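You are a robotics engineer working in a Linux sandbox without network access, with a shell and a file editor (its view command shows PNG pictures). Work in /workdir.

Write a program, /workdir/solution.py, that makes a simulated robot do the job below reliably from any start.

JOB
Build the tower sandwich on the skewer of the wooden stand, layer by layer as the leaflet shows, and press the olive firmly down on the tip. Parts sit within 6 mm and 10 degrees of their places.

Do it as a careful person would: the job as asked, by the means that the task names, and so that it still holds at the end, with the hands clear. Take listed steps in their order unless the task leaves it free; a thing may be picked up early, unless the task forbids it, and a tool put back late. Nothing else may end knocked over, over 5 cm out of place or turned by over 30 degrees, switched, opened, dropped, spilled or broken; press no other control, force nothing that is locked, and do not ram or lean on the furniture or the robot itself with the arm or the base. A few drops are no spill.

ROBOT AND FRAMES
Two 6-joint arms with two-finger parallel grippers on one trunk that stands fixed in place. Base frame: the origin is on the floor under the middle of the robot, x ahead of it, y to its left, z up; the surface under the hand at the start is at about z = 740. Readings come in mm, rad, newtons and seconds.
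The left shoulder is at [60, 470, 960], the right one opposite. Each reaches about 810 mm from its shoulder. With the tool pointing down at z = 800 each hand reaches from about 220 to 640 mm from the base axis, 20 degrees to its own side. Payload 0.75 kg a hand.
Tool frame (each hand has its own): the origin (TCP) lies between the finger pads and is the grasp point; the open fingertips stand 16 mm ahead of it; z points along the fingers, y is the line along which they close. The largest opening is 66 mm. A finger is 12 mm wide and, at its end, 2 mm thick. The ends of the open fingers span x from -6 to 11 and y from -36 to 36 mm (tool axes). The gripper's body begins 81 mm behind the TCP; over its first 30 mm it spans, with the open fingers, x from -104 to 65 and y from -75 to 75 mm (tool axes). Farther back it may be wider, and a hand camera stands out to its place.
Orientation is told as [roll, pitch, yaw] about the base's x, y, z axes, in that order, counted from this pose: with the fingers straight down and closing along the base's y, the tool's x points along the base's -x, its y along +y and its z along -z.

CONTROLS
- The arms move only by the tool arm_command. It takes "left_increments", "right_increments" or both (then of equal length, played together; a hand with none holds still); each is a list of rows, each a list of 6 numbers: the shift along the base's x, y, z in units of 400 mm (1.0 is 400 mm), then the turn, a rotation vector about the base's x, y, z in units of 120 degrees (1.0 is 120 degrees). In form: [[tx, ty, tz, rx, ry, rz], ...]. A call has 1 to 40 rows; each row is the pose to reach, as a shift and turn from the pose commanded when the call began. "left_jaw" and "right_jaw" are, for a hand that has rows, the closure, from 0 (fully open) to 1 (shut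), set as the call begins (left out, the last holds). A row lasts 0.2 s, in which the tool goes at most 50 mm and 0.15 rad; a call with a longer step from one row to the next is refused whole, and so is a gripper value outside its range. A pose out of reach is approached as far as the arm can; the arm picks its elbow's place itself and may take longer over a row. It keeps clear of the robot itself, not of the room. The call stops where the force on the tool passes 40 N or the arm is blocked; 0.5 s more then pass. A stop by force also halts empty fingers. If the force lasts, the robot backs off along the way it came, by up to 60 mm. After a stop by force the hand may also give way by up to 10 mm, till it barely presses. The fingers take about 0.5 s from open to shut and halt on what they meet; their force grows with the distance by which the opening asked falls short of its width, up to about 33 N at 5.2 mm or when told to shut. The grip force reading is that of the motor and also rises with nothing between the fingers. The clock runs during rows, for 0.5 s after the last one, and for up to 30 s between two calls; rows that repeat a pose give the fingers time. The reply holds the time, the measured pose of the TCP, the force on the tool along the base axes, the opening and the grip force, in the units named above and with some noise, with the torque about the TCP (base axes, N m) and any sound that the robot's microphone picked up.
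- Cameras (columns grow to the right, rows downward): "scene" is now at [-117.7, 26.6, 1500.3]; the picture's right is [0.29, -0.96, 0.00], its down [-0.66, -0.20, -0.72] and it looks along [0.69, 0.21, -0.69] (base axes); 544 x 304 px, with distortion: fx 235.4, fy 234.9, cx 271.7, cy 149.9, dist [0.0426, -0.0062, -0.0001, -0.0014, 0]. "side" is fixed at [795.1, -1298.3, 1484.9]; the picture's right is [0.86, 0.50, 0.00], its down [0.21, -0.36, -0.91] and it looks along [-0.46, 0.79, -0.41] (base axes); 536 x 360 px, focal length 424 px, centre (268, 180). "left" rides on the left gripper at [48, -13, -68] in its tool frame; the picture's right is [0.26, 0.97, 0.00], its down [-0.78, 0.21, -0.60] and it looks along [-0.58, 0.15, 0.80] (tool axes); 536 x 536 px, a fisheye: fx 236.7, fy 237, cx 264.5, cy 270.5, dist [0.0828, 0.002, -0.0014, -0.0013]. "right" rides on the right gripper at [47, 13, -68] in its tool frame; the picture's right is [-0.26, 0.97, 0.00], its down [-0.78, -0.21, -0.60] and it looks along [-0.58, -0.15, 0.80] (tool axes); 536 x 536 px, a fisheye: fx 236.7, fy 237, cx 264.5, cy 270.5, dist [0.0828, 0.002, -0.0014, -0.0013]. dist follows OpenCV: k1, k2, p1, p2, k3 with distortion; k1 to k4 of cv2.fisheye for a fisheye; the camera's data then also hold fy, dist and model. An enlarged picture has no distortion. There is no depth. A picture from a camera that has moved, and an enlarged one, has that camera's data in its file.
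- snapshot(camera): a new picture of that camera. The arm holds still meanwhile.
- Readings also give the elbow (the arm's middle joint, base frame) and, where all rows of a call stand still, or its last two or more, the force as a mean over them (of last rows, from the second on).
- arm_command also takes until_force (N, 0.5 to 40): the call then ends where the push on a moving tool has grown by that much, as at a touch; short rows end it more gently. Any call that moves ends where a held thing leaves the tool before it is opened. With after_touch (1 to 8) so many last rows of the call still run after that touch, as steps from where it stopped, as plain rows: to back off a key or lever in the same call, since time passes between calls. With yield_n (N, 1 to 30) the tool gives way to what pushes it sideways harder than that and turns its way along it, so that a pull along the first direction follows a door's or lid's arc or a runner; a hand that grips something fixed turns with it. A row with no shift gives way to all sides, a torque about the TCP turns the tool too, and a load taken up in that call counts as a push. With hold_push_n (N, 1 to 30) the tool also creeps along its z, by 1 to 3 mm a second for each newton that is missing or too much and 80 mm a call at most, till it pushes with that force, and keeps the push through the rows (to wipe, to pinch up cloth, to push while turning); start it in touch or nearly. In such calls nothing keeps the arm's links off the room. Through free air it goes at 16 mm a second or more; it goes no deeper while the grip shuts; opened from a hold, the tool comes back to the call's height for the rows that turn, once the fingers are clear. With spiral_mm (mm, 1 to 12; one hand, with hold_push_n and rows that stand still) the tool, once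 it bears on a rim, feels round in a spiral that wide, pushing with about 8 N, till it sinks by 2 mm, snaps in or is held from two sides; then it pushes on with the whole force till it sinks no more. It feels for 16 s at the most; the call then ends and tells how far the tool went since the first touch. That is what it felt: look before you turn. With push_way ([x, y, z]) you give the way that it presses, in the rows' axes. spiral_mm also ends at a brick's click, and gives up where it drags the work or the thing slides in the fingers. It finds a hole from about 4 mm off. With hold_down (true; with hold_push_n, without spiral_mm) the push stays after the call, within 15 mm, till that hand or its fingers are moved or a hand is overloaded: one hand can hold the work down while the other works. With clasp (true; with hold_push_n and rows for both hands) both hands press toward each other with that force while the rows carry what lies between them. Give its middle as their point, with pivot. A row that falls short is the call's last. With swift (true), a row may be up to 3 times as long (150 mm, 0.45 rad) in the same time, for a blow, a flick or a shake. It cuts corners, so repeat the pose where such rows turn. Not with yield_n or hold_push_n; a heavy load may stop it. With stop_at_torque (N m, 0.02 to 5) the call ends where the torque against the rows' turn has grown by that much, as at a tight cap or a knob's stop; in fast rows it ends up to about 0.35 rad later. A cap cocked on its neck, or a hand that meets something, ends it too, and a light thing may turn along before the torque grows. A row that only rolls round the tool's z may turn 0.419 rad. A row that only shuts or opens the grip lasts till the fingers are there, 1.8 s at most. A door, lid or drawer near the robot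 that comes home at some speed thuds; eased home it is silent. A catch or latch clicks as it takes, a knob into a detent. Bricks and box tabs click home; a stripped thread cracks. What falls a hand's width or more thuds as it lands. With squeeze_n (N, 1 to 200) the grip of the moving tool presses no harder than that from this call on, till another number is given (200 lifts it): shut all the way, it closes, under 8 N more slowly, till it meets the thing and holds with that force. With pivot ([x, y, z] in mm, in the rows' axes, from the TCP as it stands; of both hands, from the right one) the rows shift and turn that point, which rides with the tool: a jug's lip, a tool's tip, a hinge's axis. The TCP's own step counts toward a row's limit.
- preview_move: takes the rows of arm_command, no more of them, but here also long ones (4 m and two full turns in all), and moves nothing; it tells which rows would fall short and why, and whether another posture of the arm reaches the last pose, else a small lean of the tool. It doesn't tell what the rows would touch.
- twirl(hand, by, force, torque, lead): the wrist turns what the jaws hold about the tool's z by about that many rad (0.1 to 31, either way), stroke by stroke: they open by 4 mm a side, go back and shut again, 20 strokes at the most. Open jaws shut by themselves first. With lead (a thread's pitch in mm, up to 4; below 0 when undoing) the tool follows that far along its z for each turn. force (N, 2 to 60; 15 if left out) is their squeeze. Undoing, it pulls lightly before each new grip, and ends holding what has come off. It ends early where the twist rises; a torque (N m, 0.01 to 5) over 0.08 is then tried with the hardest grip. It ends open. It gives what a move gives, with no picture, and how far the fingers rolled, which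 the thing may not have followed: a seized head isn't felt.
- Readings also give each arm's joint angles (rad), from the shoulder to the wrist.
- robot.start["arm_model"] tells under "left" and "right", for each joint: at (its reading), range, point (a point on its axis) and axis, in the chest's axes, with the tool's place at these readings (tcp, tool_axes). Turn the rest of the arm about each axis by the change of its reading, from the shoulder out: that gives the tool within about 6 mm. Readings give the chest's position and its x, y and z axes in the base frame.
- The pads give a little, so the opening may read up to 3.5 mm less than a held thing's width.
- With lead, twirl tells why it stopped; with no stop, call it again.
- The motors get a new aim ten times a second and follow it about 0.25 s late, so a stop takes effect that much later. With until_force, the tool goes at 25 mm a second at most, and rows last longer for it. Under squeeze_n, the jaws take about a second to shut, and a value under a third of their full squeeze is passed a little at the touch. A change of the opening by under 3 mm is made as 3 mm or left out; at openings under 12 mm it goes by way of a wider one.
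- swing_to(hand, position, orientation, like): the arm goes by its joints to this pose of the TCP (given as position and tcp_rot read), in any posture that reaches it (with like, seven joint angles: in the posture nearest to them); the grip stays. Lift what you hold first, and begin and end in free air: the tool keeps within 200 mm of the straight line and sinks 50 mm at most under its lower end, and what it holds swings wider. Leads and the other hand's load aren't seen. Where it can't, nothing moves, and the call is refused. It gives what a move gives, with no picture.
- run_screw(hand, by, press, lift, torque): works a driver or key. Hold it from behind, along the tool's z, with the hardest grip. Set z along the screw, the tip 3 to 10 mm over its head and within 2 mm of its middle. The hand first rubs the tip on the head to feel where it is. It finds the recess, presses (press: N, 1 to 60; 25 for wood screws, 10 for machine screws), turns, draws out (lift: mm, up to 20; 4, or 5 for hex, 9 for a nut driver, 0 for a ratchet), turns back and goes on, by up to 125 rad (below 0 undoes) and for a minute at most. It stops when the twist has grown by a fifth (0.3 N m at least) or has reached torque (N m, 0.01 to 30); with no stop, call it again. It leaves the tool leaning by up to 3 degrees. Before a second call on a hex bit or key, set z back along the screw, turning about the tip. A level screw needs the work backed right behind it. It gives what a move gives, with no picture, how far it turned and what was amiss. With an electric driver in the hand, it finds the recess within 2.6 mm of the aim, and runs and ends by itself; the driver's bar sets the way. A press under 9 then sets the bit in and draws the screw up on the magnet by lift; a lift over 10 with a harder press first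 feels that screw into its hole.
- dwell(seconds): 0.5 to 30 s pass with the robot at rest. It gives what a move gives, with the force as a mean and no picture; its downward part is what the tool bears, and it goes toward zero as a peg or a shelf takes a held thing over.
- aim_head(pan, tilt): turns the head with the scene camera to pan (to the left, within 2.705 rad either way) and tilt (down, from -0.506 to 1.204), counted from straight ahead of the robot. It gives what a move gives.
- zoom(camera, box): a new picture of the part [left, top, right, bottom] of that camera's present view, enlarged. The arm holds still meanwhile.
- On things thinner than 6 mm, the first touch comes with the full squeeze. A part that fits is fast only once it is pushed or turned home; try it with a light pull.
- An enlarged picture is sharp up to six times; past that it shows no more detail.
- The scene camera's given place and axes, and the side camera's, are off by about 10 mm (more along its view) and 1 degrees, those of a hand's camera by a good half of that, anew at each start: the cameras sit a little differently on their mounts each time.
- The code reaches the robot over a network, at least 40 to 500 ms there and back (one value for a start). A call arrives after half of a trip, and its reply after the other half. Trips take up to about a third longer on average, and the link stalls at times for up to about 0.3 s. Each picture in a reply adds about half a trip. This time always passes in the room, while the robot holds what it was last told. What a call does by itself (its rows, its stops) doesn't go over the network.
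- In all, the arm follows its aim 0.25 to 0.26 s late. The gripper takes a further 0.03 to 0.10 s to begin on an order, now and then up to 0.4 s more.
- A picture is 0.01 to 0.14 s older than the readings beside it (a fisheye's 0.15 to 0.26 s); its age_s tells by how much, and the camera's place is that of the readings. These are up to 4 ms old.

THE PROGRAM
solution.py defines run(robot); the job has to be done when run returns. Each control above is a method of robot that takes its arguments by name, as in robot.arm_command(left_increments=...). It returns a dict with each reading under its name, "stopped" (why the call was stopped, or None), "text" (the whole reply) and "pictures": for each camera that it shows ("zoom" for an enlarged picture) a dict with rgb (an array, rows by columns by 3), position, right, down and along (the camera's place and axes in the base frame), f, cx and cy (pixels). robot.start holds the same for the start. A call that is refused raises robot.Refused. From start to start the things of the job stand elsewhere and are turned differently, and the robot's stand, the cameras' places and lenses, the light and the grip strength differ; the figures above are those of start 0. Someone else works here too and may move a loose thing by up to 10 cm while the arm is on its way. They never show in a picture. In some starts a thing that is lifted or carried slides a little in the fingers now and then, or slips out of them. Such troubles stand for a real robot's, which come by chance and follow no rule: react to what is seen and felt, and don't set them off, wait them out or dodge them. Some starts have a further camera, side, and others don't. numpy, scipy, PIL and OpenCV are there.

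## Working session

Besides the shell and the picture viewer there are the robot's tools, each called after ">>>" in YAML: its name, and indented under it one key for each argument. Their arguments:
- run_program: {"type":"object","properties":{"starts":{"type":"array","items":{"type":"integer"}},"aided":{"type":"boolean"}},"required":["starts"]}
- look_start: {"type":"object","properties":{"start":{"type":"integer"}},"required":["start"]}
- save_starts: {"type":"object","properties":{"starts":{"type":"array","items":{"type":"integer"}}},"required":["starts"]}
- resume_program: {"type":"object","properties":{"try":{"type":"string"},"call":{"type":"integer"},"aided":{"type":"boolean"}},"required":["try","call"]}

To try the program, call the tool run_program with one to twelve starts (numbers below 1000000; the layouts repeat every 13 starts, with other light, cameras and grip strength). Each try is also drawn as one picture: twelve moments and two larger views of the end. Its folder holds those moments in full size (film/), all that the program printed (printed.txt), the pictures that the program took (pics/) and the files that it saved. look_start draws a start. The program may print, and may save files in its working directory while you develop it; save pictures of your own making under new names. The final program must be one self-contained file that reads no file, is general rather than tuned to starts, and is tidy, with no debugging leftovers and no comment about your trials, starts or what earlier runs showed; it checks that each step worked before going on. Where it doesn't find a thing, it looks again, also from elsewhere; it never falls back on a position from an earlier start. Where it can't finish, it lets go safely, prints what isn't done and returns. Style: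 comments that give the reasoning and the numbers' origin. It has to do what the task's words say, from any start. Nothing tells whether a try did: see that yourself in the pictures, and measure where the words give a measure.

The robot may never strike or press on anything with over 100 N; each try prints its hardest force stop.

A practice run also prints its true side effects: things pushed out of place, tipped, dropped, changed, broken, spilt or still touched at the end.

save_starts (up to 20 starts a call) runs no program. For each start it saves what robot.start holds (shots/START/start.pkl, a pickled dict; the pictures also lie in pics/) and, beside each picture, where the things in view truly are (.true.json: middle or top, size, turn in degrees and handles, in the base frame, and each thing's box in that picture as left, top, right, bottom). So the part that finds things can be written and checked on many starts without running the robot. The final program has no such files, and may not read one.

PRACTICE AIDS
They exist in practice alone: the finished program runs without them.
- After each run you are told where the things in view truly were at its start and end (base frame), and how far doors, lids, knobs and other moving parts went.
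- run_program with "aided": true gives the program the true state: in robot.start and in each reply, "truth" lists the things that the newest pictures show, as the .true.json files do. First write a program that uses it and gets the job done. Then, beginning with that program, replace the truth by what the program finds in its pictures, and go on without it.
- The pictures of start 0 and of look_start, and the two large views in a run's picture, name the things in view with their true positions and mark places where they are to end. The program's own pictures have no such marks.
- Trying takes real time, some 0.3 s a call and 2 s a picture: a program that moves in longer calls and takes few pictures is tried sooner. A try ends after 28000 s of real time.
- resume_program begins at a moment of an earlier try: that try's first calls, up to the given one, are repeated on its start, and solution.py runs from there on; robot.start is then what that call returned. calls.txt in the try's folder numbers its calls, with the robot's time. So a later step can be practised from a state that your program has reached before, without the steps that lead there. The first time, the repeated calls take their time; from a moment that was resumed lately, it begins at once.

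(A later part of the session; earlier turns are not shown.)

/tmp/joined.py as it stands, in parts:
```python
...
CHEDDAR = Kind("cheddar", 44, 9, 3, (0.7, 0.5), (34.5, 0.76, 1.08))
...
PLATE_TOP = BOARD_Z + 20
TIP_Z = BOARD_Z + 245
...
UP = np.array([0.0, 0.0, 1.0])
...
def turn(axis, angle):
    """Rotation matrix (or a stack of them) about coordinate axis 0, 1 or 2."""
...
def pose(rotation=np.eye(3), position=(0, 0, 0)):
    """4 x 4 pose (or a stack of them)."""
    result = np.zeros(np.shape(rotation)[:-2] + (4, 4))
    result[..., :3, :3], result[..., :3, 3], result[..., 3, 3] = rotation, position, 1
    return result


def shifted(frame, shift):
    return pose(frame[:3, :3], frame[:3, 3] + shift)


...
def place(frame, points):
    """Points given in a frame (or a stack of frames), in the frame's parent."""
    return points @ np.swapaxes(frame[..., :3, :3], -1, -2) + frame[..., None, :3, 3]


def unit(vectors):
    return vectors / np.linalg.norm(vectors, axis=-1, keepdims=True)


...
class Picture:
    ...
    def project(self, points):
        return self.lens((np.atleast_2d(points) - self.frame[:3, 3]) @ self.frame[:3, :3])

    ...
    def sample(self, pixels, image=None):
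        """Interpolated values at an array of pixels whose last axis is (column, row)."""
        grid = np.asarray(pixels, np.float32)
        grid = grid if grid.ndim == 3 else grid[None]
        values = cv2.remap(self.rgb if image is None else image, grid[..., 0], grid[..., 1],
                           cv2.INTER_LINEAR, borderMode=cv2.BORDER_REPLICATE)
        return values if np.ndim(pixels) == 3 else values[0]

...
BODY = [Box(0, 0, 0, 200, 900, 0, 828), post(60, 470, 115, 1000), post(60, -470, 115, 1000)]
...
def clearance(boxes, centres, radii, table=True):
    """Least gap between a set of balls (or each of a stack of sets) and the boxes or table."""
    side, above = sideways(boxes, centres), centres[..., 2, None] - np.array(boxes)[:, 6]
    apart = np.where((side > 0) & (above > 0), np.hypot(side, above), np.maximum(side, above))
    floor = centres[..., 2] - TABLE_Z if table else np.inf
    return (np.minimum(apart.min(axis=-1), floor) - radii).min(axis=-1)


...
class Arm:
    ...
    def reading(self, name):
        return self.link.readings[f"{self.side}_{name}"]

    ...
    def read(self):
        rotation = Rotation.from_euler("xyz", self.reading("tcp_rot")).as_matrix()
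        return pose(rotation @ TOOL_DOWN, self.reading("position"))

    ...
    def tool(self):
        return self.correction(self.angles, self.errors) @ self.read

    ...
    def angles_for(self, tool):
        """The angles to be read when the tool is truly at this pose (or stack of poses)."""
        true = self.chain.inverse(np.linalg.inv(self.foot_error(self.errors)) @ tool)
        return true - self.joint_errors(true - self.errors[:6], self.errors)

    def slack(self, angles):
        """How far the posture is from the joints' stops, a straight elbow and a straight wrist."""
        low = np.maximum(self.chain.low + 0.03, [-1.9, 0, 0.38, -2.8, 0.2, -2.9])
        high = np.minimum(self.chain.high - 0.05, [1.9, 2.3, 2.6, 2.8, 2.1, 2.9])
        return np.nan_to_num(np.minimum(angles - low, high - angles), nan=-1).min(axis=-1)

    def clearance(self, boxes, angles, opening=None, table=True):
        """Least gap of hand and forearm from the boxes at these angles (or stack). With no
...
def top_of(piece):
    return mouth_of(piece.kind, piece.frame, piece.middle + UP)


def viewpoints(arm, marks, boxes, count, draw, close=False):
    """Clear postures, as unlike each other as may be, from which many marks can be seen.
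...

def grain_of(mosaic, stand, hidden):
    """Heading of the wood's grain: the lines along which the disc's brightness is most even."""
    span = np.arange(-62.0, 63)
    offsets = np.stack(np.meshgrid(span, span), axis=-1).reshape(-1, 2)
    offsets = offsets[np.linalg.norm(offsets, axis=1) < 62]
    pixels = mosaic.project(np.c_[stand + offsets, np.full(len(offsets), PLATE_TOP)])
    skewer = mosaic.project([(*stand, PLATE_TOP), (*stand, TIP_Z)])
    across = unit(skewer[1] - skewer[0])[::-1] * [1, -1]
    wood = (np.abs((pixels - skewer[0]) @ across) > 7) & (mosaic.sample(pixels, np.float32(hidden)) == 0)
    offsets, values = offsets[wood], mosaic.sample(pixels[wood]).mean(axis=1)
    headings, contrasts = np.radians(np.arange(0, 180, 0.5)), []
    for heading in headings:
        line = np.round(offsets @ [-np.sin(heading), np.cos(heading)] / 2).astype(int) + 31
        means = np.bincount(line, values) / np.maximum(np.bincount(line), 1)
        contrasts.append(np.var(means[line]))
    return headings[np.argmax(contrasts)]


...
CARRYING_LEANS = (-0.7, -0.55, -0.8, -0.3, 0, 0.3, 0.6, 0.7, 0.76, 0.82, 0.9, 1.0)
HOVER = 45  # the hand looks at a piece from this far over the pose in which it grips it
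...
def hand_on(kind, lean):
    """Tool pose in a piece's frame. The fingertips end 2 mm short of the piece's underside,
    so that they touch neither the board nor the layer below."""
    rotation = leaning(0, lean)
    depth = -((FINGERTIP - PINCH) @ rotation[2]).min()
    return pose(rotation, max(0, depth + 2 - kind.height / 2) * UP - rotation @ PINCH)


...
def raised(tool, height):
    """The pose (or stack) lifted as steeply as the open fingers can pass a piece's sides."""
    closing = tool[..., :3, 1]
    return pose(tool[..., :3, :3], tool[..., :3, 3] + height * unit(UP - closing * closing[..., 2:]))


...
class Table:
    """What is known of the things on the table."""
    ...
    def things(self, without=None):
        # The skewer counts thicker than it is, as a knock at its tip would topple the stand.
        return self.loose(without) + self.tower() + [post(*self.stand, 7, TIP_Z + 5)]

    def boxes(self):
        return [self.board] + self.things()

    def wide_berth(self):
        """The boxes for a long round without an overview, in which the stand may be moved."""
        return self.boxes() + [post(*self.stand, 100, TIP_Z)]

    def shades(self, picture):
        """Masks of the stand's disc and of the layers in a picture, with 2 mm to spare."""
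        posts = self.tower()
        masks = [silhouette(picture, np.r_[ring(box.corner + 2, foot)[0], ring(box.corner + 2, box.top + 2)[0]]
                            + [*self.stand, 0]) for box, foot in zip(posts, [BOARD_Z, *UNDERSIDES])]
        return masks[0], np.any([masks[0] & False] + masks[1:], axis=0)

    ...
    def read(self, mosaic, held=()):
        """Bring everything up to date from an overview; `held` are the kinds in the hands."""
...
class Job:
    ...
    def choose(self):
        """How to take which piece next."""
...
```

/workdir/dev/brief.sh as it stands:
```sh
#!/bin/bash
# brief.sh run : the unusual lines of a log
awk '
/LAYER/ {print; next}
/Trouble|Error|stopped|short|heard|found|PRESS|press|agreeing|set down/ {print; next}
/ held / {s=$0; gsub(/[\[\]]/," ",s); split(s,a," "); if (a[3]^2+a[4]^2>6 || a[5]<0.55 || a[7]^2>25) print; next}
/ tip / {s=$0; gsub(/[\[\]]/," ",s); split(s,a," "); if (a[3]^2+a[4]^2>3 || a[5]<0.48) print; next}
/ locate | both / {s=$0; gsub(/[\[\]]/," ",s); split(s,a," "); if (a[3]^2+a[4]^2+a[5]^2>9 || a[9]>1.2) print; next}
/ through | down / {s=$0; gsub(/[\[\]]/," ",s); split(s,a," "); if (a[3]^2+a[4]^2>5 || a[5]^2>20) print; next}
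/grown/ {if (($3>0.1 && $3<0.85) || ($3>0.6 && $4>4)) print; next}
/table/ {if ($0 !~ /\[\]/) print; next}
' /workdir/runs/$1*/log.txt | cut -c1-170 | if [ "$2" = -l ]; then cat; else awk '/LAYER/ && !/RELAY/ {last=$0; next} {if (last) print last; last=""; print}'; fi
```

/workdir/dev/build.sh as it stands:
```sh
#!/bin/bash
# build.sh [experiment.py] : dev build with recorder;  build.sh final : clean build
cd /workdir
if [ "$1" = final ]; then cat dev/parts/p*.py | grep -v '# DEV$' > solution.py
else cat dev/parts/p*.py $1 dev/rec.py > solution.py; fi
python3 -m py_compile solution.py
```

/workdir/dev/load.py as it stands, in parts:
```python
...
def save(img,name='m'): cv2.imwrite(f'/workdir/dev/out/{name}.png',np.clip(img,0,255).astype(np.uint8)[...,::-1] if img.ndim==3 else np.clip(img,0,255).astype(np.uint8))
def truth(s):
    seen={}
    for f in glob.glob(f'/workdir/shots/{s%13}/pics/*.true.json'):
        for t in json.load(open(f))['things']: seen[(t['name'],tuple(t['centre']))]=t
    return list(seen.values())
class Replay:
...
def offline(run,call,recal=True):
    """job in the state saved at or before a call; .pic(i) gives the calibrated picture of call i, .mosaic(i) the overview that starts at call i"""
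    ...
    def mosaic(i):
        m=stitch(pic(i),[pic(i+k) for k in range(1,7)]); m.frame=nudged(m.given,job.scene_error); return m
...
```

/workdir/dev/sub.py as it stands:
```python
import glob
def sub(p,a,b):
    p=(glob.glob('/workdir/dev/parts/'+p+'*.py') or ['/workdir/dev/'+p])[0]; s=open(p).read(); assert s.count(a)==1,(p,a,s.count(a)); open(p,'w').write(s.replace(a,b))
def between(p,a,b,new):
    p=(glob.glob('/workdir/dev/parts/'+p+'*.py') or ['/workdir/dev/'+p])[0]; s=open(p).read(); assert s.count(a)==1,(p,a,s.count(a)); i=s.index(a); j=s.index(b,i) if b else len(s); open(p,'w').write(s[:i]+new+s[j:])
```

```bash
cd /workdir && cat > /tmp/e1.py <<'E'
exec(open('/workdir/dev/sub.py').read())
between('p6','def grain_of(','''    headings, contrasts''','''def grain_of(mosaic, stand, hidden):
    """Heading of the wood's grain: the lines along which the disc's brightness is most even."""
    span = np.arange(-68.0, 69)
    offsets = np.stack(np.meshgrid(span, span), axis=-1)
    spots = place(pose(position=(*stand, PLATE_TOP)), np.pad(offsets.reshape(-1, 2), ((0, 0), (0, 1))))
    pixels = mosaic.project(spots).reshape(offsets.shape)
    skewer = mosaic.project([(*stand, PLATE_TOP), (*stand, TIP_Z)])
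    across = unit(skewer[1] - skewer[0])[::-1] * [1, -1]
    wood = ((np.linalg.norm(offsets, axis=2) < 68) & (np.abs((pixels - skewer[0]) @ across) > 7)
            & (mosaic.sample(pixels, np.float32(hidden)) == 0))
    values = mosaic.sample(pixels).mean(axis=2) * wood
    # What changes more slowly than over 4 mm is shadow, not grain.
    shadow = ndimage.gaussian_filter(values, 4) / (ndimage.gaussian_filter(1.0 * wood, 4) + 1e-6)
    offsets, values = offsets[wood], np.clip(values - shadow, -5, 5)[wood]
''')
sub('p6','''/ 2).astype(int) + 31''','''/ 2).astype(int) + 34''')
E
python3 /tmp/e1.py; cat > dev/t32.py <<'E'
exec(open('/workdir/dev/load.py').read())
for run in ('019_start18','019_start23','019_start13','019_start1','018_start130','016_start3'):
    job=offline(run,122); rp=job.rp
    firsts=[i+1 for i,l in enumerate(rp.log) if l[0]=='snapshot' and l[1]['camera']=='scene']
    out=[]
    for c in firsts[1::4]:
        j=offline(run,c+6); m=j.mosaic(c); T=j.table
        T.built=min(T.built+1,19)
        out.append("%d:%.1f"%(T.built,round(np.degrees(grain_of(m,T.stand,T.shades(m)[1])),1)))
    print(run,[t['yaw'] for t in truth(int(run.split('start')[1])) if 'stand' in t['name']],*out)
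E
python3 dev/t32.py
```

```text
019_start18 [76.0] 1:74.0 4:73.5 7:73.0 10:73.0 13:73.5 17:73.0 18:73.0 19:73.5
019_start23 [-90.0] 1:88.5 3:88.5 6:89.0 8:89.0 11:89.0 15:89.0 19:89.0
019_start13 [87.0] 1:85.0 2:85.0 5:84.0 8:84.0 10:84.0 13:84.0 16:84.0 19:84.0 19:84.0 19:84.0
019_start1 [-81.0] 1:93.5 2:94.0 2:94.0 2:94.0
018_start130 [87.0] 1:85.0
016_start3 [-90.0] 1:88.5 3:88.5 7:88.5 10:88.5 14:88.5 17:88.5 18:88.5 18:88.5
```

```bash
cd /workdir && dev/build.sh && df -h . | tail -1 && du -sh runs
```

```text
/dev/vda        252G  4.0G   78G   5% /
2.6G	runs
```

>>> run_program:
  starts: [1,2,4,6,7,8,9,11,12,26]

```text
start 1: the simulator could not run this start; take another

start 2: the program ran to its end; ended at 1501 s after 706 calls; force stops 0; side effects: none; picture: runs/020_start2/film.png
truly, at the start (base frame, mm): wooden skewer stand middle [450.0, 90.0, 874.0], turned -90.0 degrees; large toast square middle [705.0, 395.0, 746.0], turned 20.0 degrees; chicken patty middle [573.0, 150.0, 758.0], turned -103.0 degrees; cheddar square middle [294.0, -53.0, 754.0], turned 129.0 degrees; tomato round middle [535.0, -241.0, 756.0], turned 157.0 degrees; large toast square middle [610.0, 513.0, 758.0], turned 53.0 degrees; omelette square middle [449.0, 230.0, 757.0], turned -114.0 degrees; sausage round middle [611.0, -315.0, 757.0], turned 6.0 degrees; tomato round middle [560.0, -160.0, 756.0], turned -91.0 degrees; medium toast square middle [305.0, 372.0, 758.0], turned -100.0 degrees; cheddar square middle [710.0, -192.0, 744.0], turned 87.0 degrees; sausage round middle [364.0, -219.0, 757.0], turned -100.0 degrees; cucumber round middle [419.0, -307.0, 756.0], turned -5.0 degrees; medium toast square middle [475.0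, 419.0, 758.0], turned -43.0 degrees; cucumber round middle [375.0, -160.0, 756.0], turned -86.0 degrees; small toast square middle [314.0, 16.0, 758.0], turned -128.0 degrees
truly, at the end (base frame, mm): wooden skewer stand middle [450.0, 90.0, 874.0], turned -90.0 degrees; large toast square middle [449.0, 92.0, 821.0], turned 88.0 degrees; chicken patty middle [449.0, 91.0, 791.0], turned -29.0 degrees; cheddar square middle [449.0, 91.0, 802.0], turned -93.0 degrees; tomato round middle [449.0, 90.0, 811.0], turned 144.0 degrees; large toast square middle [450.0, 90.0, 778.0], turned 88.0 degrees; omelette square middle [449.0, 91.0, 833.0], turned -93.0 degrees; sausage round middle [450.0, 91.0, 883.0], turned 37.0 degrees; tomato round middle [448.0, 91.0, 853.0], turned -126.0 degrees; medium toast square middle [449.0, 92.0, 863.0], turned -93.0 degrees; cheddar square middle [449.0, 92.0, 874.0], turned -2.0 degrees; sausage round middle [448.0, 90.0, 843.0], turned -128.0 degrees; cucumber round middle [448.0, 91.0, 893.0], turned 88.0 degrees; medium toast square middle [450.0, 92.0, 904.0], turned 84.0 degrees; cucumber round middle [450.0, 90.0, 914.0], turned -37.0 degrees; small toast square middle [450.0, 90.0, 954.0], turned 179.0 degrees
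Layer 17: the left arm finds no free way.
Layer 17: the left arm finds no free way.
Layer 17: the left arm finds no free way.
Layer 17: the left arm finds no free way.
Layer 17: the left arm finds no free way.
Layer 17: the left arm finds no free way.
Layer 17: the left arm finds no free way.
Layer 17: the left arm finds no free way.
Layer 17: the left arm finds no free way.
Layer 17: the left arm finds no free way.
Layer 17: the left arm finds no free way.
Layer 17: the left arm finds no free way.
The hands aren't clear: the left arm finds no free way.
Not done: small toast, cherry tomato, olive, pressing the olive down.
real 2254 s {'arm_command': 965, 'aim_head': 0, 'dwell': 0, 'snapshot': 93, 'zoom': 240} cpu 209

start 4: the program ran to its end; ended at 1765 s after 790 calls; force stops 0; side effects: none; picture: runs/020_start4/film.png
truly, at the start (base frame, mm): wooden skewer stand middle [438.0, 41.0, 874.0], turned -91.0 degrees; large toast square middle [677.0, 368.0, 746.0], turned -16.0 degrees; chicken patty middle [568.0, 125.0, 758.0], turned -171.0 degrees; cheddar square middle [291.0, -118.0, 756.0], turned -23.0 degrees; tomato round middle [608.0, -321.0, 754.0], turned 58.0 degrees; large toast square middle [546.0, 339.0, 758.0], turned -113.0 degrees; omelette square middle [468.0, 204.0, 757.0], turned 125.0 degrees; sausage round middle [474.0, -231.0, 757.0], turned -141.0 degrees; tomato round middle [543.0, -211.0, 756.0], turned -92.0 degrees; medium toast square middle [358.0, 284.0, 758.0], turned 104.0 degrees; cheddar square middle [508.0, -113.0, 756.0], turned 87.0 degrees; sausage round middle [430.0, -363.0, 757.0], turned 164.0 degrees; cucumber round middle [357.0, -358.0, 756.0], turned -108.0 degrees; medium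 toast square middle [345.0, 414.0, 758.0], turned -12.0 degrees; cucumber round middle [383.0, -280.0, 756.0], turned -64.0 degrees; small toast square middle [297.0, 94.0, 758.0], turned -158.0 degrees
truly, at the end (base frame, mm): wooden skewer stand middle [437.0, 42.0, 874.0], turned -91.0 degrees; large toast square middle [435.0, 41.0, 821.0], turned -91.0 degrees; chicken patty middle [438.0, 44.0, 791.0], turned -104.0 degrees; cheddar square middle [438.0, 43.0, 874.0], turned -94.0 degrees; tomato round middle [438.0, 42.0, 811.0], turned 87.0 degrees; large toast square middle [437.0, 43.0, 778.0], turned 88.0 degrees; omelette square middle [436.0, 41.0, 833.0], turned 179.0 degrees; sausage round middle [437.0, 42.0, 843.0], turned -76.0 degrees; tomato round middle [438.0, 43.0, 853.0], turned -128.0 degrees; medium toast square middle [437.0, 42.0, 863.0], turned 177.0 degrees; cheddar square middle [439.0, 42.0, 802.0], turned 177.0 degrees; sausage round middle [438.0, 42.0, 883.0], turned 39.0 degrees; cucumber round middle [438.0, 41.0, 893.0], turned 100.0 degrees; medium toast square middle [436.0, 41.0, 904.0], turned 176.0 degrees; cucumber round middle [437.0, 41.0, 914.0], turned 176.0 degrees; small toast square middle [438.0, 40.0, 953.0], turned -94.0 degrees
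Layer 18: the cherry tomato sits awry in the fingers.
All layers are on the skewer, and the olive has snapped home.
real 2530 s {'arm_command': 1049, 'aim_head': 1, 'dwell': 1, 'snapshot': 98, 'zoom': 394} cpu 223

start 6: the simulator could not run this start; take another

start 7: the program did not end by itself; ended at 253 s after 122 calls; force stops 0; side effects: none; picture: runs/020_start7/film.png
truly, at the start (base frame, mm): wooden skewer stand middle [450.0, 90.0, 874.0], turned -90.0 degrees; large toast square middle [560.0, 340.0, 758.0], turned -90.0 degrees; chicken patty middle [586.0, 137.0, 758.0], turned -80.0 degrees; cheddar square middle [309.0, 65.0, 756.0], turned -17.0 degrees; tomato round middle [627.0, -315.0, 754.0], turned 72.0 degrees; large toast square middle [549.0, 493.0, 758.0], turned -87.0 degrees; omelette square middle [400.0, 233.0, 757.0], turned -42.0 degrees; sausage round middle [370.0, -195.0, 757.0], turned 26.0 degrees; tomato round middle [556.0, -184.0, 756.0], turned -137.0 degrees; medium toast square middle [301.0, 431.0, 758.0], turned 35.0 degrees; cheddar square middle [644.0, -204.0, 751.0], turned -75.0 degrees; sausage round middle [557.0, -315.0, 757.0], turned -13.0 degrees; cucumber round middle [436.0, -163.0, 756.0], turned -68.0 degrees; medium toast square middle [460.0, 399.0, 758.0], turned -54.0 degrees; cucumber round middle [331.0, -310.0, 756.0], turned -65.0 degrees; small toast square middle [301.0, 348.0, 758.0], turned -4.0 degrees
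truly, at the end (base frame, mm): wooden skewer stand middle [450.0, 90.0, 874.0], turned -90.0 degrees; large toast square middle [560.0, 340.0, 758.0], turned -90.0 degrees; chicken patty middle [586.0, 137.0, 758.0], turned -80.0 degrees; cheddar square middle [309.0, 65.0, 756.0], turned -17.0 degrees; tomato round middle [627.0, -315.0, 754.0], turned 72.0 degrees; large toast square middle [549.0, 493.0, 758.0], turned -87.0 degrees; omelette square middle [400.0, 233.0, 757.0], turned -42.0 degrees; sausage round middle [370.0, -195.0, 757.0], turned 26.0 degrees; tomato round middle [556.0, -184.0, 756.0], turned -137.0 degrees; medium toast square middle [301.0, 431.0, 758.0], turned 35.0 degrees; cheddar square middle [644.0, -204.0, 751.0], turned -75.0 degrees; sausage round middle [557.0, -315.0, 757.0], turned -13.0 degrees; cucumber round middle [436.0, -163.0, 756.0], turned -68.0 degrees; medium toast square middle [460.0, 399.0, 758.0], turned -54.0 degrees; cucumber round middle [331.0, -310.0, 756.0], turned -65.0 degrees; small toast square middle [301.0, 348.0, 758.0], turned -4.0 degrees

start 8: the program ran to its end; ended at 1866 s after 811 calls; force stops 0; side effects: none; picture: runs/020_start8/film.png
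truly, at the start (base frame, mm): wooden skewer stand middle [442.0, 95.0, 874.0], turned 166.0 degrees; large toast square middle [601.0, 332.0, 758.0], turned -90.0 degrees; chicken patty middle [620.0, 197.0, 758.0], turned -179.0 degrees; cheddar square middle [465.0, -167.0, 756.0], turned 30.0 degrees; tomato round middle [651.0, -316.0, 756.0], turned 68.0 degrees; large toast square middle [531.0, 503.0, 758.0], turned -43.0 degrees; omelette square middle [506.0, 238.0, 757.0], turned -91.0 degrees; sausage round middle [505.0, -296.0, 757.0], turned 1.0 degrees; tomato round middle [636.0, -170.0, 756.0], turned -11.0 degrees; medium toast square middle [345.0, 360.0, 758.0], turned 78.0 degrees; cheddar square middle [606.0, 84.0, 756.0], turned 64.0 degrees; sausage round middle [562.0, -189.0, 757.0], turned -75.0 degrees; cucumber round middle [431.0, -257.0, 756.0], turned 0.0 degrees; medium toast square middle [432.0, 519.0, 758.0], turned -93.0 degrees; cucumber round middle [380.0, -318.0, 756.0], turned -138.0 degrees; small toast square middle [345.0, 479.0, 758.0], turned -87.0 degrees
truly, at the end (base frame, mm): wooden skewer stand middle [441.0, 96.0, 874.0], turned 166.0 degrees; large toast square middle [442.0, 94.0, 821.0], turned -104.0 degrees; chicken patty middle [440.0, 96.0, 791.0], turned -124.0 degrees; cheddar square middle [440.0, 96.0, 802.0], turned 163.0 degrees; tomato round middle [441.0, 96.0, 811.0], turned 53.0 degrees; large toast square middle [440.0, 95.0, 778.0], turned -105.0 degrees; omelette square middle [440.0, 95.0, 833.0], turned -104.0 degrees; sausage round middle [441.0, 95.0, 843.0], turned -72.0 degrees; tomato round middle [440.0, 96.0, 853.0], turned 60.0 degrees; medium toast square middle [442.0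, 95.0, 863.0], turned -105.0 degrees; cheddar square middle [441.0, 96.0, 874.0], turned -105.0 degrees; sausage round middle [441.0, 96.0, 883.0], turned 18.0 degrees; cucumber round middle [442.0, 95.0, 914.0], turned 36.0 degrees; medium toast square middle [441.0, 96.0, 904.0], turned -15.0 degrees; cucumber round middle [441.0, 96.0, 893.0], turned -28.0 degrees; small toast square middle [441.0, 95.0, 925.0], turned 74.0 degrees
Layer 10: the skewer's tip isn't where it should be.
Layer 18: the cherry tomato has missed the tip.
All layers are on the skewer, and the olive has snapped home.
real 2537 s {'arm_command': 1068, 'aim_head': 1, 'dwell': 1, 'snapshot': 95, 'zoom': 354} cpu 231

start 9: the program did not end by itself; ended at 140 s after 70 calls; force stops 0; side effects: none; picture: runs/020_start9/film.png
truly, at the start (base frame, mm): wooden skewer stand middle [500.0, 140.0, 874.0], turned -90.0 degrees; large toast square middle [642.0, 382.0, 758.0], turned 165.0 degrees; chicken patty middle [610.0, 295.0, 758.0], turned -84.0 degrees; cheddar square middle [469.0, -292.0, 756.0], turned 165.0 degrees; tomato round middle [626.0, -144.0, 756.0], turned 5.0 degrees; large toast square middle [633.0, 516.0, 758.0], turned -121.0 degrees; omelette square middle [515.0, 295.0, 757.0], turned -91.0 degrees; sausage round middle [682.0, -266.0, 752.0], turned 20.0 degrees; tomato round middle [598.0, -269.0, 756.0], turned 79.0 degrees; medium toast square middle [473.0, 386.0, 758.0], turned -117.0 degrees; cheddar square middle [623.0, 130.0, 756.0], turned -63.0 degrees; sausage round middle [515.0, -110.0, 757.0], turned -86.0 degrees; cucumber round middle [509.0, -194.0, 756.0], turned 128.0 degrees; medium toast square middle [523.0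, 536.0, 758.0], turned 60.0 degrees; cucumber round middle [418.0, -138.0, 756.0], turned -82.0 degrees; small toast square middle [403.0, 280.0, 758.0], turned -84.0 degrees
truly, at the end (base frame, mm): wooden skewer stand middle [500.0, 140.0, 874.0], turned -90.0 degrees; large toast square middle [642.0, 382.0, 758.0], turned 165.0 degrees; chicken patty middle [610.0, 295.0, 758.0], turned -84.0 degrees; cheddar square middle [469.0, -292.0, 756.0], turned 165.0 degrees; tomato round middle [626.0, -144.0, 756.0], turned 5.0 degrees; large toast square middle [633.0, 516.0, 758.0], turned -121.0 degrees; omelette square middle [515.0, 295.0, 757.0], turned -91.0 degrees; sausage round middle [682.0, -266.0, 752.0], turned 20.0 degrees; tomato round middle [598.0, -269.0, 756.0], turned 79.0 degrees; medium toast square middle [473.0, 386.0, 758.0], turned -117.0 degrees; cheddar square middle [623.0, 130.0, 756.0], turned -63.0 degrees; sausage round middle [515.0, -110.0, 757.0], turned -86.0 degrees; cucumber round middle [509.0, -194.0, 756.0], turned 128.0 degrees; medium toast square middle [523.0, 536.0, 758.0], turned 60.0 degrees; cucumber round middle [418.0, -138.0, 756.0], turned -82.0 degrees; small toast square middle [403.0, 280.0, 758.0], turned -84.0 degrees

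start 11: the program ran to its end; ended at 1120 s after 558 calls; force stops 0; side effects: none; picture: runs/020_start11/film.png
truly, at the start (base frame, mm): wooden skewer stand middle [404.0, 54.0, 874.0], turned 2.0 degrees; large toast square middle [560.0, 340.0, 758.0], turned -90.0 degrees; chicken patty middle [567.0, 202.0, 758.0], turned 5.0 degrees; cheddar square middle [292.0, -96.0, 753.0], turned -99.0 degrees; tomato round middle [599.0, -317.0, 756.0], turned 106.0 degrees; large toast square middle [582.0, 459.0, 758.0], turned 52.0 degrees; omelette square middle [465.0, 245.0, 757.0], turned -91.0 degrees; sausage round middle [488.0, -230.0, 757.0], turned 149.0 degrees; tomato round middle [408.0, -297.0, 756.0], turned 92.0 degrees; medium toast square middle [381.0, 317.0, 758.0], turned 42.0 degrees; cheddar square middle [666.0, -209.0, 744.0], turned -169.0 degrees; sausage round middle [558.0, -195.0, 757.0], turned -81.0 degrees; cucumber round middle [339.0, -240.0, 756.0], turned 53.0 degrees; medium toast square middle [353.0, 509.0, 758.0], turned 5.0 degrees; cucumber round middle [375.0, -160.0, 756.0], turned -86.0 degrees; small toast square middle [313.0, 189.0, 758.0], turned -62.0 degrees
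truly, at the end (base frame, mm): wooden skewer stand middle [404.0, 54.0, 874.0], turned 2.0 degrees; large toast square middle [403.0, 53.0, 821.0], turned 2.0 degrees; chicken patty middle [403.0, 54.0, 791.0], turned -7.0 degrees; cheddar square middle [292.0, -96.0, 753.0], turned -99.0 degrees; tomato round middle [405.0, 53.0, 853.0], turned 142.0 degrees; large toast square middle [404.0, 55.0, 778.0], turned 89.0 degrees; omelette square middle [403.0, 55.0, 833.0], turned 1.0 degrees; sausage round middle [403.0, 53.0, 843.0], turned -140.0 degrees; tomato round middle [404.0, 55.0, 811.0], turned -37.0 degrees; medium toast square middle [381.0, 317.0, 758.0], turned 42.0 degrees; cheddar square middle [404.0, 54.0, 802.0], turned -89.0 degrees; sausage round middle [558.0, -195.0, 757.0], turned -81.0 degrees; cucumber round middle [339.0, -240.0, 756.0], turned 53.0 degrees; medium toast square middle [405.0, 55.0, 864.0], turned 89.0 degrees; cucumber round middle [375.0, -160.0, 756.0], turned -86.0 degrees; small toast square middle [313.0, 189.0, 758.0], turned -62.0 degrees
Layer 3: the cheddar sits awry in the fingers.
Layer 10: no cheddar lies where it can be gripped.
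Layer 10: no cheddar lies where it can be gripped.
Layer 10: no cheddar lies where it can be gripped.
Layer 10: no cheddar lies where it can be gripped.
Layer 10: no cheddar lies where it can be gripped.
Layer 10: no cheddar lies where it can be gripped.
Layer 10: no cheddar lies where it can be gripped.
Layer 10: no cheddar lies where it can be gripped.
Layer 10: no cheddar lies where it can be gripped.
Layer 10: no cheddar lies where it can be gripped.
Layer 10: no cheddar lies where it can be gripped.
Layer 10: no cheddar lies where it can be gripped.
Not done: cheddar, sausage, cucumber, medium toast, cucumber, small toast, frankfurter, small toast, cherry tomato, olive, pressing the olive down.
real 1944 s {'arm_command': 586, 'aim_head': 0, 'dwell': 0, 'snapshot': 374, 'zoom': 229} cpu 220

start 12: the simulator could not run this start; take another

start 26: the simulator could not run this start; take another
```

```bash
cd /workdir; dmesg 2>/dev/null | grep -i -E "oom|killed" | tail; cat runs/020_start7/printed.txt runs/020_start9/printed.txt; ls runs | tail -12; cat > dev/t33.py <<'E'
exec(open('/workdir/dev/load.py').read())
import resource
def mem(s): print(s,resource.getrusage(resource.RUSAGE_SELF).ru_maxrss//1024)
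mem('start')
job=offline('020_start11',130); mem('loaded'); T=job.table
m=job.mosaic(7); mem('mosaic')
T2=Table(); T2.read(m); mem('read')
marks=np.array([top_of(p) for p in T2.pieces])
viewpoints(job.arms[0],marks,T.wide_berth(),12,job.draw); mem('viewpoints')
job.choose(); mem('choose')
E
python3 dev/t33.py
```

```text
019_start18
019_start23
020_start1
020_start11
020_start12
020_start2
020_start26
020_start4
020_start6
020_start7
020_start8
020_start9
start 90
loaded 373
mosaic 387
  grown? 0.00 3.1 [27.    0.52  0.64]
table 0 [405.95  58.9 ] 0.5 19 []
read 387
viewpoints 556
LAYER 1 large toast at (579, 465, 758) tilt 0.00 left lean -0.75 cost 0.5 heading 142 
choose 556
```

```bash
cd /workdir && for r in 2 4 8; do echo == $r; dev/brief.sh 020_start$r | head -60; done
```

```text
== 2
  32   [short: row 27 (row 27: the arm is stretched; short by 18.0 mm and 0.07 rad)]
  72 agreeing 60 64
 134 agreeing 132 141
 176 LAYER 2 chicken patty at (569, 157, 759) tilt 0.00 left lean -0.75 cost 0.2 heading 104 
 210 LAYER 3 cheddar at (295, -50, 751) tilt 0.29 right lean -0.3 cost 14.8 heading -62 RELAY
 219   set down at [344.84 -75.   756.5 ] 130
 233   found cheddar at (345, -77, 756) tilt 0.00
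 233 LAYER 3 cheddar at (345, -77, 756) tilt 0.00 left lean -0.7 cost 2.0 heading 134 
 236   locate [-0.94 -1.07 -0.02] [-0.  0.  1.] 1.57
 296 LAYER 5 large toast at (697, 404, 746) tilt 0.00 left lean -0.75 cost 2.8 heading 117 
 303   held [-3.6   0.55] 0.62 swing 1.2 0.63 width 46.8 3.5
 419 LAYER 9 medium toast at (299, 375, 758) tilt 0.00 left lean -0.75 cost 0.5 heading 81 
 449 LAYER 10 cheddar at (711, -183, 744) tilt 0.00 right lean -0.7 cost 14.3 heading -166 RELAY
 458   set down at [344.84 -75.   756.5 ] 130
 471   found cheddar at (348, -80, 756) tilt 0.00
 471 LAYER 10 cheddar at (348, -80, 756) tilt 0.00 left lean -0.7 cost 2.2 heading 136 
 474   locate [-0.59 -1.59 -0.01] [-0.  0.  1.] 1.47
 501 LAYER 11 sausage at (613, -308, 757) tilt 0.00 right lean -0.87 cost 0.7 heading -135 
 503   locate [-0.17 -0.09 -0.  ] [ 0. -0.  1.] 2.78
 503     both [-0.15 -0.08  0.  ] [ 0. -0.  1.] 1.34
 530 LAYER 12 cucumber at (421, -302, 756) tilt 0.00 right lean -0.87 cost 0.7 heading 157 
 532   locate [-0.79  0.08 -0.02] [-0.  0.  1.] 1.49
 685 LAYER 17 small toast at (312, 19, 758) tilt 0.00 left lean -0.35 cost 1.8 heading -127 
 696   tip [-0.2  -0.65] 0.45 heading -180 cost 0.3
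 706 <run_path>.Trouble: the left arm finds no free way < advance:1917 survey:1650 park:1619 travel:905 route:897
 706 <run_path>.Trouble: the left arm finds no free way < advance:1917 survey:1650 park:1619 travel:905 route:897
 706 <run_path>.Trouble: the left arm finds no free way < advance:1917 survey:1650 park:1619 travel:905 route:897
 706 <run_path>.Trouble: the left arm finds no free way < advance:1917 survey:1650 park:1619 travel:905 route:897
 706 <run_path>.Trouble: the left arm finds no free way < advance:1917 survey:1650 park:1619 travel:905 route:897
 706 <run_path>.Trouble: the left arm finds no free way < advance:1917 survey:1650 park:1619 travel:905 route:897
 706 <run_path>.Trouble: the left arm finds no free way < advance:1917 survey:1650 park:1619 travel:905 route:897
 706 <run_path>.Trouble: the left arm finds no free way < advance:1917 survey:1650 park:1619 travel:905 route:897
 706 <run_path>.Trouble: the left arm finds no free way < advance:1917 survey:1650 park:1619 travel:905 route:897
 706 <run_path>.Trouble: the left arm finds no free way < advance:1917 survey:1650 park:1619 travel:905 route:897
 706 <run_path>.Trouble: the left arm finds no free way < advance:1917 survey:1650 park:1619 travel:905 route:897
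 706 <run_path>.Trouble: the left arm finds no free way < advance:1917 survey:1650 park:1619 travel:905 route:897
  71 agreeing 67 45
 132 agreeing 141 122
 139 LAYER 1 olive at (617, 28, 765) tilt 0.00 left lean 0.76 cost 13.7 heading -62 RELAY
 147   set down at [393.44 125.   765.5 ] 0
 147 <run_path>.Trouble: the left arm finds no free way < advance:1931 set_down:1810 travel:905 route:897
 157   set down at [393.44 125.   765.5 ] 0
== 4
  13 table 0 [429.39  46.31] 87.0 18 ['frankfurter']
  70 table 0 [438.51  48.71] 88.0 18 ['frankfurter']
  70 agreeing 65 52
 130 table 0 [438.33  49.01] 87.5 18 ['frankfurter']
 130 agreeing 146 112
 137 table 0 [438.34  49.01] 87.5 18 ['frankfurter']
 139   found frankfurter at (328, 172, 764) tilt 1.57
 207 LAYER 3 cheddar at (510, -104, 757) tilt 0.00 right lean -0.75 cost 0.3 heading 178 
 219   tip [ 1.45 -1.4 ] 0.56 heading -92 cost 0.1
 275 LAYER 5 large toast at (672, 379, 746) tilt 0.00 left lean -0.7 cost 2.8 heading 159 
 283   held [-3.    0.55] 0.64 swing 1.2 0.70 width 46.8 4.0
 614 LAYER 16 frankfurter at (328, 172, 764) tilt 1.57 left lean -0.7 cost 0.0 heading -93 
 616   locate [-4.9  -2.91 -4.02] [-0.  0.  1.] 0.30
 677 LAYER 18 cherry tomato at (370, -186, 763) tilt 0.00 right lean -0.7 cost 0.0 heading 147 
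 684   held [0.15 0.25] 0.74 swing 16.0 0.61 width 24.1 2.8
 684 <run_path>.Trouble: the cherry tomato sits awry in the fingers < advance:1934 thread:1849 aim:1826
 692   set down at [338.33 -25.   763.  ] -80
 705   found cherry tomato at (340, -33, 763) tilt 0.00
 705 LAYER 18 cherry tomato at (340, -33, 763) tilt 0.00 right lean -0.7 cost 0.0 heading -43 
 715   tip [-1.85 -0.65] 0.40 heading -152 cost 0.0
 737 LAYER 19 olive at (548, 25, 765) tilt 0.00 right lean -0.7 cost 1.9 heading -103 
 739   locate [ 2.92 -0.85 -0.01] [ 0. -0.  1.] 0.10
 739     both [ 2.91 -0.8  -0.04] [-0. -0.  1.] 0.26
 748   tip [ 0.1 -0.8] 0.40 heading -152 cost 0.0
 767 PRESS left 85 -0.08
 770   press [-0.56  0.15  0.26] [15.93, -8.64, -1.2]
 771   press [-1.23 -0.48 -1.05] [11.56, -5.71, 6.09]
 772   press [-0.64  0.4  -1.11] [-5.93, 1.66, 3.03]
 773   press [-0.48  0.45 -1.04] [-8.27, 3.53, 3.14]
 774   press [-0.49  0.33 -1.03] [-6.52, 2.86, 4.63]
 775   press [ 0.07  0.11 -1.14] [-9.14, 4.38, 5.83]
 776   press [ 0.31 -0.25 -1.36] [-12.17, 6.31, 7.48]
 777   press [ 0.21 -0.76 -1.66] [0.08, 0.62, 11.92]
 778   press [ 0.48 -0.58 -1.75] [2.31, -2.76, 13.94]
 779   press [ 0.4  -0.64 -2.11] [5.91, -4.8, 16.79]
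 780   [heard: snap]
 780   press [ 0.07 -0.85 -2.89] [6.96, -3.17, 18.74]
== 8
  71 agreeing 65 54
 134 agreeing 144 127
 237 LAYER 4 tomato at (649, -324, 756) tilt 0.00 right lean -0.87 cost 0.7 heading -132 
 252   through [-1.14 -0.41 -4.84]
 269 LAYER 5 large toast at (606, 325, 758) tilt 0.00 left lean -0.75 cost 0.6 heading 89 
 280   tip [0.1 1.3] 0.41 heading 74 cost 0.0
 424 LAYER 10 cheddar at (607, 77, 756) tilt 0.00 left lean -0.7 cost 6.4 heading 136 
 431   held [-7.95  0.25] 0.79 swing 1.7 0.79 width 36.4 5.1
 433   tip [-2.9   6.25] 0.37 heading 74 cost 0.0
 433 <run_path>.Trouble: the skewer's tip isn't where it should be < advance:1934 thread:1849 aim:1837
 441   set down at [389.58 225.   756.5 ] 20
 454   found cheddar at (389, 225, 756) tilt 0.00
 483 LAYER 11 sausage at (561, -196, 757) tilt 0.00 right lean -0.75 cost 0.8 heading 156 
 485   locate [-0.58 -0.45 -0.02] [-0.  0.  1.] 2.28
 498   through [-0.36  1.35 -4.71]
 665 LAYER 17 small toast at (425, 382, 758) tilt 0.00 left lean -0.7 cost 0.0 heading -86 
 674   tip [-0.05  1.15] 0.34 heading 74 cost 0.0
 693 LAYER 18 cherry tomato at (431, -38, 763) tilt 0.00 left lean -0.7 cost 0.1 heading 162 
 701   held [-1.2 -0.2] 0.72 swing 15.2 0.59 width 24.5 6.0
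 709   through [2.62 0.89 6.07]
 710   held [4.65 0.4 ] 0.66 swing 0.0 0.00 width 24.5 5.5
 711 <run_path>.Trouble: the cherry tomato has missed the tip < advance:1934 thread:1857
 719   set down at [389.58 200.   763.  ] 0
 732   found cherry tomato at (385, 193, 763) tilt 0.00
 761 LAYER 19 olive at (567, -41, 765) tilt 0.00 right lean -0.75 cost 1.1 heading -163 
 772   tip [ 0.7 -0.5] 0.43 heading -108 cost 0.6
 789 PRESS left 90 -0.08
 793   press [-0.25 -0.12  1.46] [1.28, -1.42, 3.76]
 794   press [-0.24 -0.03  0.95] [-2.32, 0.6, 2.59]
 795   press [-0.42 -0.04 -0.8 ] [-5.85, 2.13, 2.75]
 796   press [-0.54  0.09 -0.95] [-9.42, 3.93, 4.01]
 797   press [ 0.51 -0.85 -1.35] [4.46, -0.83, 9.15]
 798   press [ 0.1  -0.7  -1.63] [-0.37, -0.77, 9.97]
 799   press [ 0.3  -0.29 -1.54] [-0.88, -1.68, 12.35]
 800   press [ 0.19 -0.8  -1.73] [-0.64, -0.81, 12.72]
 801   [heard: snap]
 801   press [-0.22 -0.34 -2.41] [-2.88, -0.08, 14.39]
```

```bash
cd /workdir && sed -i 's#runs/$1\*/log.txt#runs/$1/log.txt#' dev/brief.sh && for r in 1 6 12 26 7 9; do echo == $r; ls runs/020_start$r | tr '\n' ' '; dev/brief.sh 020_start$r | uniq | head -20; tail -1 runs/020_start$r/log.txt | cut -c1-150; done; echo; dev/brief.sh 020_start11 | head -30
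```

```text
== 1
log.txt pics printed.txt solution.py   70 agreeing 70 60
  70 agreeing 70 60
== 6
log.txt pics printed.txt solution.py   63 <run_path>.Trouble: the cameras don't agree on where the pieces are < prepare:1686
 133 agreeing 70 46
 133 agreeing 70 46
== 12
log.txt pics printed.txt solution.py   71 agreeing 72 54
  71 agreeing 72 54
== 26
log.txt pics printed.txt solution.py   71 agreeing 67 45
 132 agreeing 141 122
 139 LAYER 1 olive at (617, 28, 765) tilt 0.00 left lean 0.76 cost 13.7 heading -62 RELAY
 147   set down at [393.44 125.   765.5 ] 0
 147 <run_path>.Trouble: the left arm finds no free way < advance:1931 set_down:1810 travel:905 route:897
 157   set down at [393.44 125.   765.5 ] 0
 157   set down at [393.44 125.   765.5 ] 0
== 7
calls.txt film film.png log.txt pics printed.txt solution.py   70 agreeing 65 60
  70 agreeing 65 60
== 9
calls.txt film film.png log.txt pics printed.txt solution.py   13 table 0 [489.29 135.28] 88.0 19 []

  72 agreeing 67 61
 132 agreeing 155 141
 175 LAYER 2 chicken patty at (567, 209, 758) tilt 0.00 left lean -0.75 cost 0.2 heading -169 
 189   through [-0.52  1.66  4.87]
 207 LAYER 3 cheddar at (671, -201, 744) tilt 0.00 right lean -0.66 cost 3.2 heading -169 
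 215 <run_path>.Trouble: the cheddar sits awry in the fingers < advance:1934 thread:1849 aim:1826
 224   set down at [400.41 -75.   756.5 ] 180
 239   found cheddar at (400, -76, 756) tilt 0.00
 239 LAYER 3 cheddar at (400, -76, 756) tilt 0.00 right lean -0.75 cost 0.5 heading 180 
 242   locate [ 0.08  0.17 -0.03] [-0.  0.  1.] 1.21
 430 LAYER 9 medium toast at (349, 513, 758) tilt 0.00 left lean -0.75 cost 0.5 heading 95 
 462 LAYER 10 cherry tomato at (312, -179, 763) tilt 0.00 right lean -0.7 cost 6.1 heading -46 RELAY
 468   set down at [450.41 -50.   763.  ] -100
 481   found cherry tomato at (451, -51, 763) tilt 0.00
 481 <run_path>.Trouble: no cheddar lies where it can be gripped < advance:1928 choose:1715
 488 <run_path>.Trouble: no cheddar lies where it can be gripped < advance:1928 choose:1715
 495 <run_path>.Trouble: no cheddar lies where it can be gripped < advance:1928 choose:1715
 502 <run_path>.Trouble: no cheddar lies where it can be gripped < advance:1928 choose:1715
 509 <run_path>.Trouble: no cheddar lies where it can be gripped < advance:1928 choose:1715
 516 <run_path>.Trouble: no cheddar lies where it can be gripped < advance:1928 choose:1715
 523 <run_path>.Trouble: no cheddar lies where it can be gripped < advance:1928 choose:1715
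 530 <run_path>.Trouble: no cheddar lies where it can be gripped < advance:1928 choose:1715
 537 <run_path>.Trouble: no cheddar lies where it can be gripped < advance:1928 choose:1715
 544 <run_path>.Trouble: no cheddar lies where it can be gripped < advance:1928 choose:1715
 551 <run_path>.Trouble: no cheddar lies where it can be gripped < advance:1928 choose:1715
 558 <run_path>.Trouble: no cheddar lies where it can be gripped < advance:1928 choose:1715
```

```bash
cd /workdir && cat > dev/t34.py <<'E'
exec(open('/workdir/dev/load.py').read())
job=offline('020_start2',706); T=job.table; arm=job.arms[0]
a=arm.angles; tool=arm.tool
print(T.built,a,arm.slack(a),tool[:3,3],tool[:3,2],arm.held,arm.clearance(T.boxes(),a),arm.clearance(BODY,a,table=False),arm.reading('width'))
for i,b in enumerate(T.boxes()): 
    c=arm.clearance([b],a,table=False)
    if c<40: print(i,np.array(b),c)
inward=np.r_[unit((arm.chain.shoulder-tool[:3,3])[:2]),0]
for up in (0,20,40,90,160,240):
    print(up,[ '%.2f/%.0f'%(arm.slack(a),arm.clearance(T.boxes(),np.nan_to_num(a))) for back in (0,30,60,140,240) for a in [arm.angles_for(shifted(tool,up*UP+back*inward))]])
E
python3 dev/t34.py; sed -n '/^ 685/,/^ 706/p' runs/020_start2/log.txt | cut -c1-150
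```

```text
15 [-0.93  0.93  0.97  0.31  1.29  2.25] 0.585976350232885 [ 426.03   95.38 1004.06] [ 0.33  0.01 -0.94] None 18.134965532348964 170.42266028321242 47.6
25 [ 446.5    95.92    0.      7.      7.      7.   1002.  ] 18.134965532348964
0 ['0.59/18', '0.67/22', '0.69/46', '0.75/121', '0.58/215']
20 ['0.52/21', '0.65/24', '0.67/47', '0.72/123', '0.56/221']
40 ['0.45/35', '0.63/37', '0.66/55', '0.70/126', '0.55/223']
90 ['0.19/80', '0.43/83', '0.61/92', '0.66/146', '0.55/235']
160 ['-1.00/51', '-0.10/150', '0.23/156', '0.45/193', '0.45/267']
240 ['-1.00/51', '-1.00/51', '-1.00/51', '0.11/260', '0.17/319']
 685   grown? 1.00 0.1 [15.35  0.62  0.63]
 685 table 16 [446.5   95.92] 89.0 3 []
 685 LAYER 17 small toast at (312, 19, 758) tilt 0.00 left lean -0.35 cost 1.8 heading -127 
 687   locate [ 0.01 -0.18 -0.02] [-0.  0.  1.] 0.63
 687     both [ 0.02 -0.17 -0.01] [-0.  0.  1.] 0.42
 691   at grip [ 0.92 -0.78  0.86  0.01 -0.07 -0.21]
 694   held [0.15 0.1 ] 0.63 swing 0.2 0.72 width 28.9 3.5
 696   tip [-0.2  -0.65] 0.45 heading -180 cost 0.3
 698   held [ 0.15 -0.2 ] 0.62 swing 0.0 0.00 width 28.9 4.3
 700   through [-0.81  0.62  2.62]
 701   held [0.15 0.25] 0.61 swing 0.0 0.00 width 28.9 3.9
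 703   down [-0.07  0.37  1.35] [1.4, -2.4, 4.4] 28.9
 706 <run_path>.Trouble: the left arm finds no free way < advance:1917 survey:1650 park:1619 travel:905 route:897
```

```bash
cd /workdir && cat > dev/t35.py <<'E'
exec(open('/workdir/dev/load.py').read())
job=offline('020_start11',481); T=job.table
p=[p for p in T.pieces if p.kind is CHEDDAR][0]
print(p,p.tilt,p.frame[:3,:3],T.board,T.stand,[str(q) for q in T.pieces])
for arm in job.arms:
  for lean in (-1,-.87,)+CARRYING_LEANS:
    frames=np.array([p.frame@pose(turn(2,s*np.pi/2+k)) for s in range(4) for k in (0,)])
    tools=frames@hand_on(p.kind,lean)
    paths=np.stack([raised(tools,h) for h in (0,12,27,HOVER)],1)
    A=arm.angles_for(paths); sl=arm.slack(A).min(1); A=np.nan_to_num(A)
    print(arm.side,lean,' | '.join('%5.2f %4.0f %4.1f %4.0f'%v for v in zip(sl,arm.clearance(T.things(p),A,58,table=False).min(1),arm.clearance([T.board],A,58).min(1),arm.clearance(BODY,A,58,table=False).min(1))))
print(frames[:,2,1])
m=job.mosaic(475); save(m.rgb[330:700,560:1100],'m')
E
python3 dev/t35.py
```

```text
cheddar at (300, -93, 747) 0.11676938514006868 [[-0.18  0.98 -0.11]
 [-0.98 -0.17  0.03]
 [ 0.01  0.12  0.99]] Box(x=np.float64(459.9116866890611), y=np.float64(94.72093719436566), yaw=np.float64(0.015000000000000152), half_x=np.float64(159.5), half_y=np.float64(438.0), corner=0, top=752.0) [406.   58.9] ['olive at (576, -78, 765)', 'sausage at (563, -188, 757)', 'small toast at (488, 428, 758)', 'frankfurter at (457, 311, 760)', 'medium toast at (380, 321, 758)', 'cucumber at (379, -156, 756)', 'cucumber at (345, -235, 756)', 'small toast at (314, 192, 758)', 'cheddar at (300, -93, 747)', 'cherry tomato at (451, -51, 763)']
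left -1 -1.00   74 151.5  146 | -1.00   74 151.5  146 |  0.27  -32 -36.6   25 |  0.05   66 -40.3  -75
left -0.87 -1.00   74 151.5  146 | -1.00   74 151.5  146 |  0.27  -29 -16.4   24 |  0.10   66 -20.1  -78
left -0.7 -1.00   74 151.5  146 | -1.00   74 151.5  146 |  0.21   -8 -3.8   22 |  0.14   66 -3.4  -77
left -0.55 -1.00   74 151.5  146 | -1.00   74 151.5  146 |  0.28   14 -3.8   20 |  0.16   66 -2.5  -59
left -0.8 -1.00   74 151.5  146 | -1.00   74 151.5  146 |  0.23  -23 -5.6   23 |  0.12   66 -9.2  -78
left -0.3 -1.00   74 151.5  146 | -1.00   74 151.5  146 |  0.25   31 -3.8   16 |  0.14   66 -4.4  -24
left 0 -0.12   44 -4.0   10 | -0.13   58 -7.2   25 | -0.02   48 -4.0   12 | -0.07   65 -7.2   12
left 0.3  0.23   50 -3.8   15 |  0.13   66 -4.4    2 | -1.00   74 151.5  146 | -1.00   74 151.5  146
left 0.6  0.25   40 -3.8   19 |  0.16   66 -2.7  -13 | -1.00   74 151.5  146 | -1.00   74 151.5  146
left 0.7  0.21   34 -3.8   20 |  0.14   66 -3.3  -16 | -1.00   74 151.5  146 | -1.00   74 151.5  146
left 0.76  0.22   30 -3.8   21 |  0.13   66 -3.7  -17 | -1.00   74 151.5  146 | -1.00   74 151.5  146
left 0.82  0.24   27 -3.8   22 |  0.12   66 -4.1  -18 | -1.00   74 151.5  146 | -1.00   74 151.5  146
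left 0.9  0.29   21 -3.8   23 |  0.09   66 -4.6  -23 | -1.00   74 151.5  146 | -1.00   74 151.5  146
left 1.0  0.28   18 -8.1   24 |  0.06   66 -6.0  -34 | -1.00   74 151.5  146 | -1.00   74 151.5  146
right -1  0.26   19 -22.6   -4 |  0.15    5 -16.3   87 | -1.00  248 158.0  146 |  0.31   66 -40.3  -75
right -0.87  0.27   22 -3.8   -4 |  0.23   13 -5.2   87 | -0.18  -29 -16.4   24 |  0.38   66 -20.1  -78
right -0.7  0.12   26 -3.8   -2 |  0.33   24 -4.1   87 |  0.05   -8 -3.8   22 |  0.46   66 -3.4  -77
right -0.55 -0.02   30 -3.7    1 |  0.40   33 -4.7   86 |  0.20   14 -3.8   20 |  0.51   66 -2.5  -59
right -0.8  0.27   24 -3.8   -2 |  0.27   17 -4.7   87 | -0.07  -23 -5.6   23 |  0.42   66 -9.2  -78
right -0.3  0.14   37 -3.8    4 |  0.50   46 -6.1   60 |  0.39   31 -3.8   16 |  0.57   66 -4.4  -24
right 0 -0.05   44 -4.0   10 |  0.57   58 -7.2   30 |  0.56   48 -4.0   12 |  0.57   65 -7.2   12
right 0.3 -0.10   50 -3.8   15 |  0.57   66 -4.4    7 |  0.18   43 -3.8    7 |  0.51   55 -6.2   46
right 0.6 -0.09   27 -3.8   19 |  0.51   66 -2.7   -8 |  0.00   35 -3.7    1 |  0.39   38 -4.4   83
right 0.7 -0.08   18 -3.8   20 |  0.47   66 -3.3  -11 |  0.03   32 -3.8    0 |  0.34   31 -3.8   87
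right 0.76 -0.07   13 -3.8   21 |  0.44   66 -3.7  -13 | -0.06   31 -3.8   -1 |  0.31   26 -3.6   87
right 0.82 -0.06    9 -3.8   22 |  0.40   66 -4.1  -14 | -0.11   29 -3.8   -2 |  0.28   21 -3.9   87
right 0.9 -0.19    6 -3.8   23 |  0.34   66 -4.6  -23 | -0.17   25 -3.8   -2 |  0.23   15 -4.3   87
right 1.0 -1.00  248 158.0  146 |  0.28   66 -6.1  -34 | -0.26   22 -3.9   -4 |  0.17    9 -5.0   87
[ 0.12 -0.01 -0.12  0.01]
```

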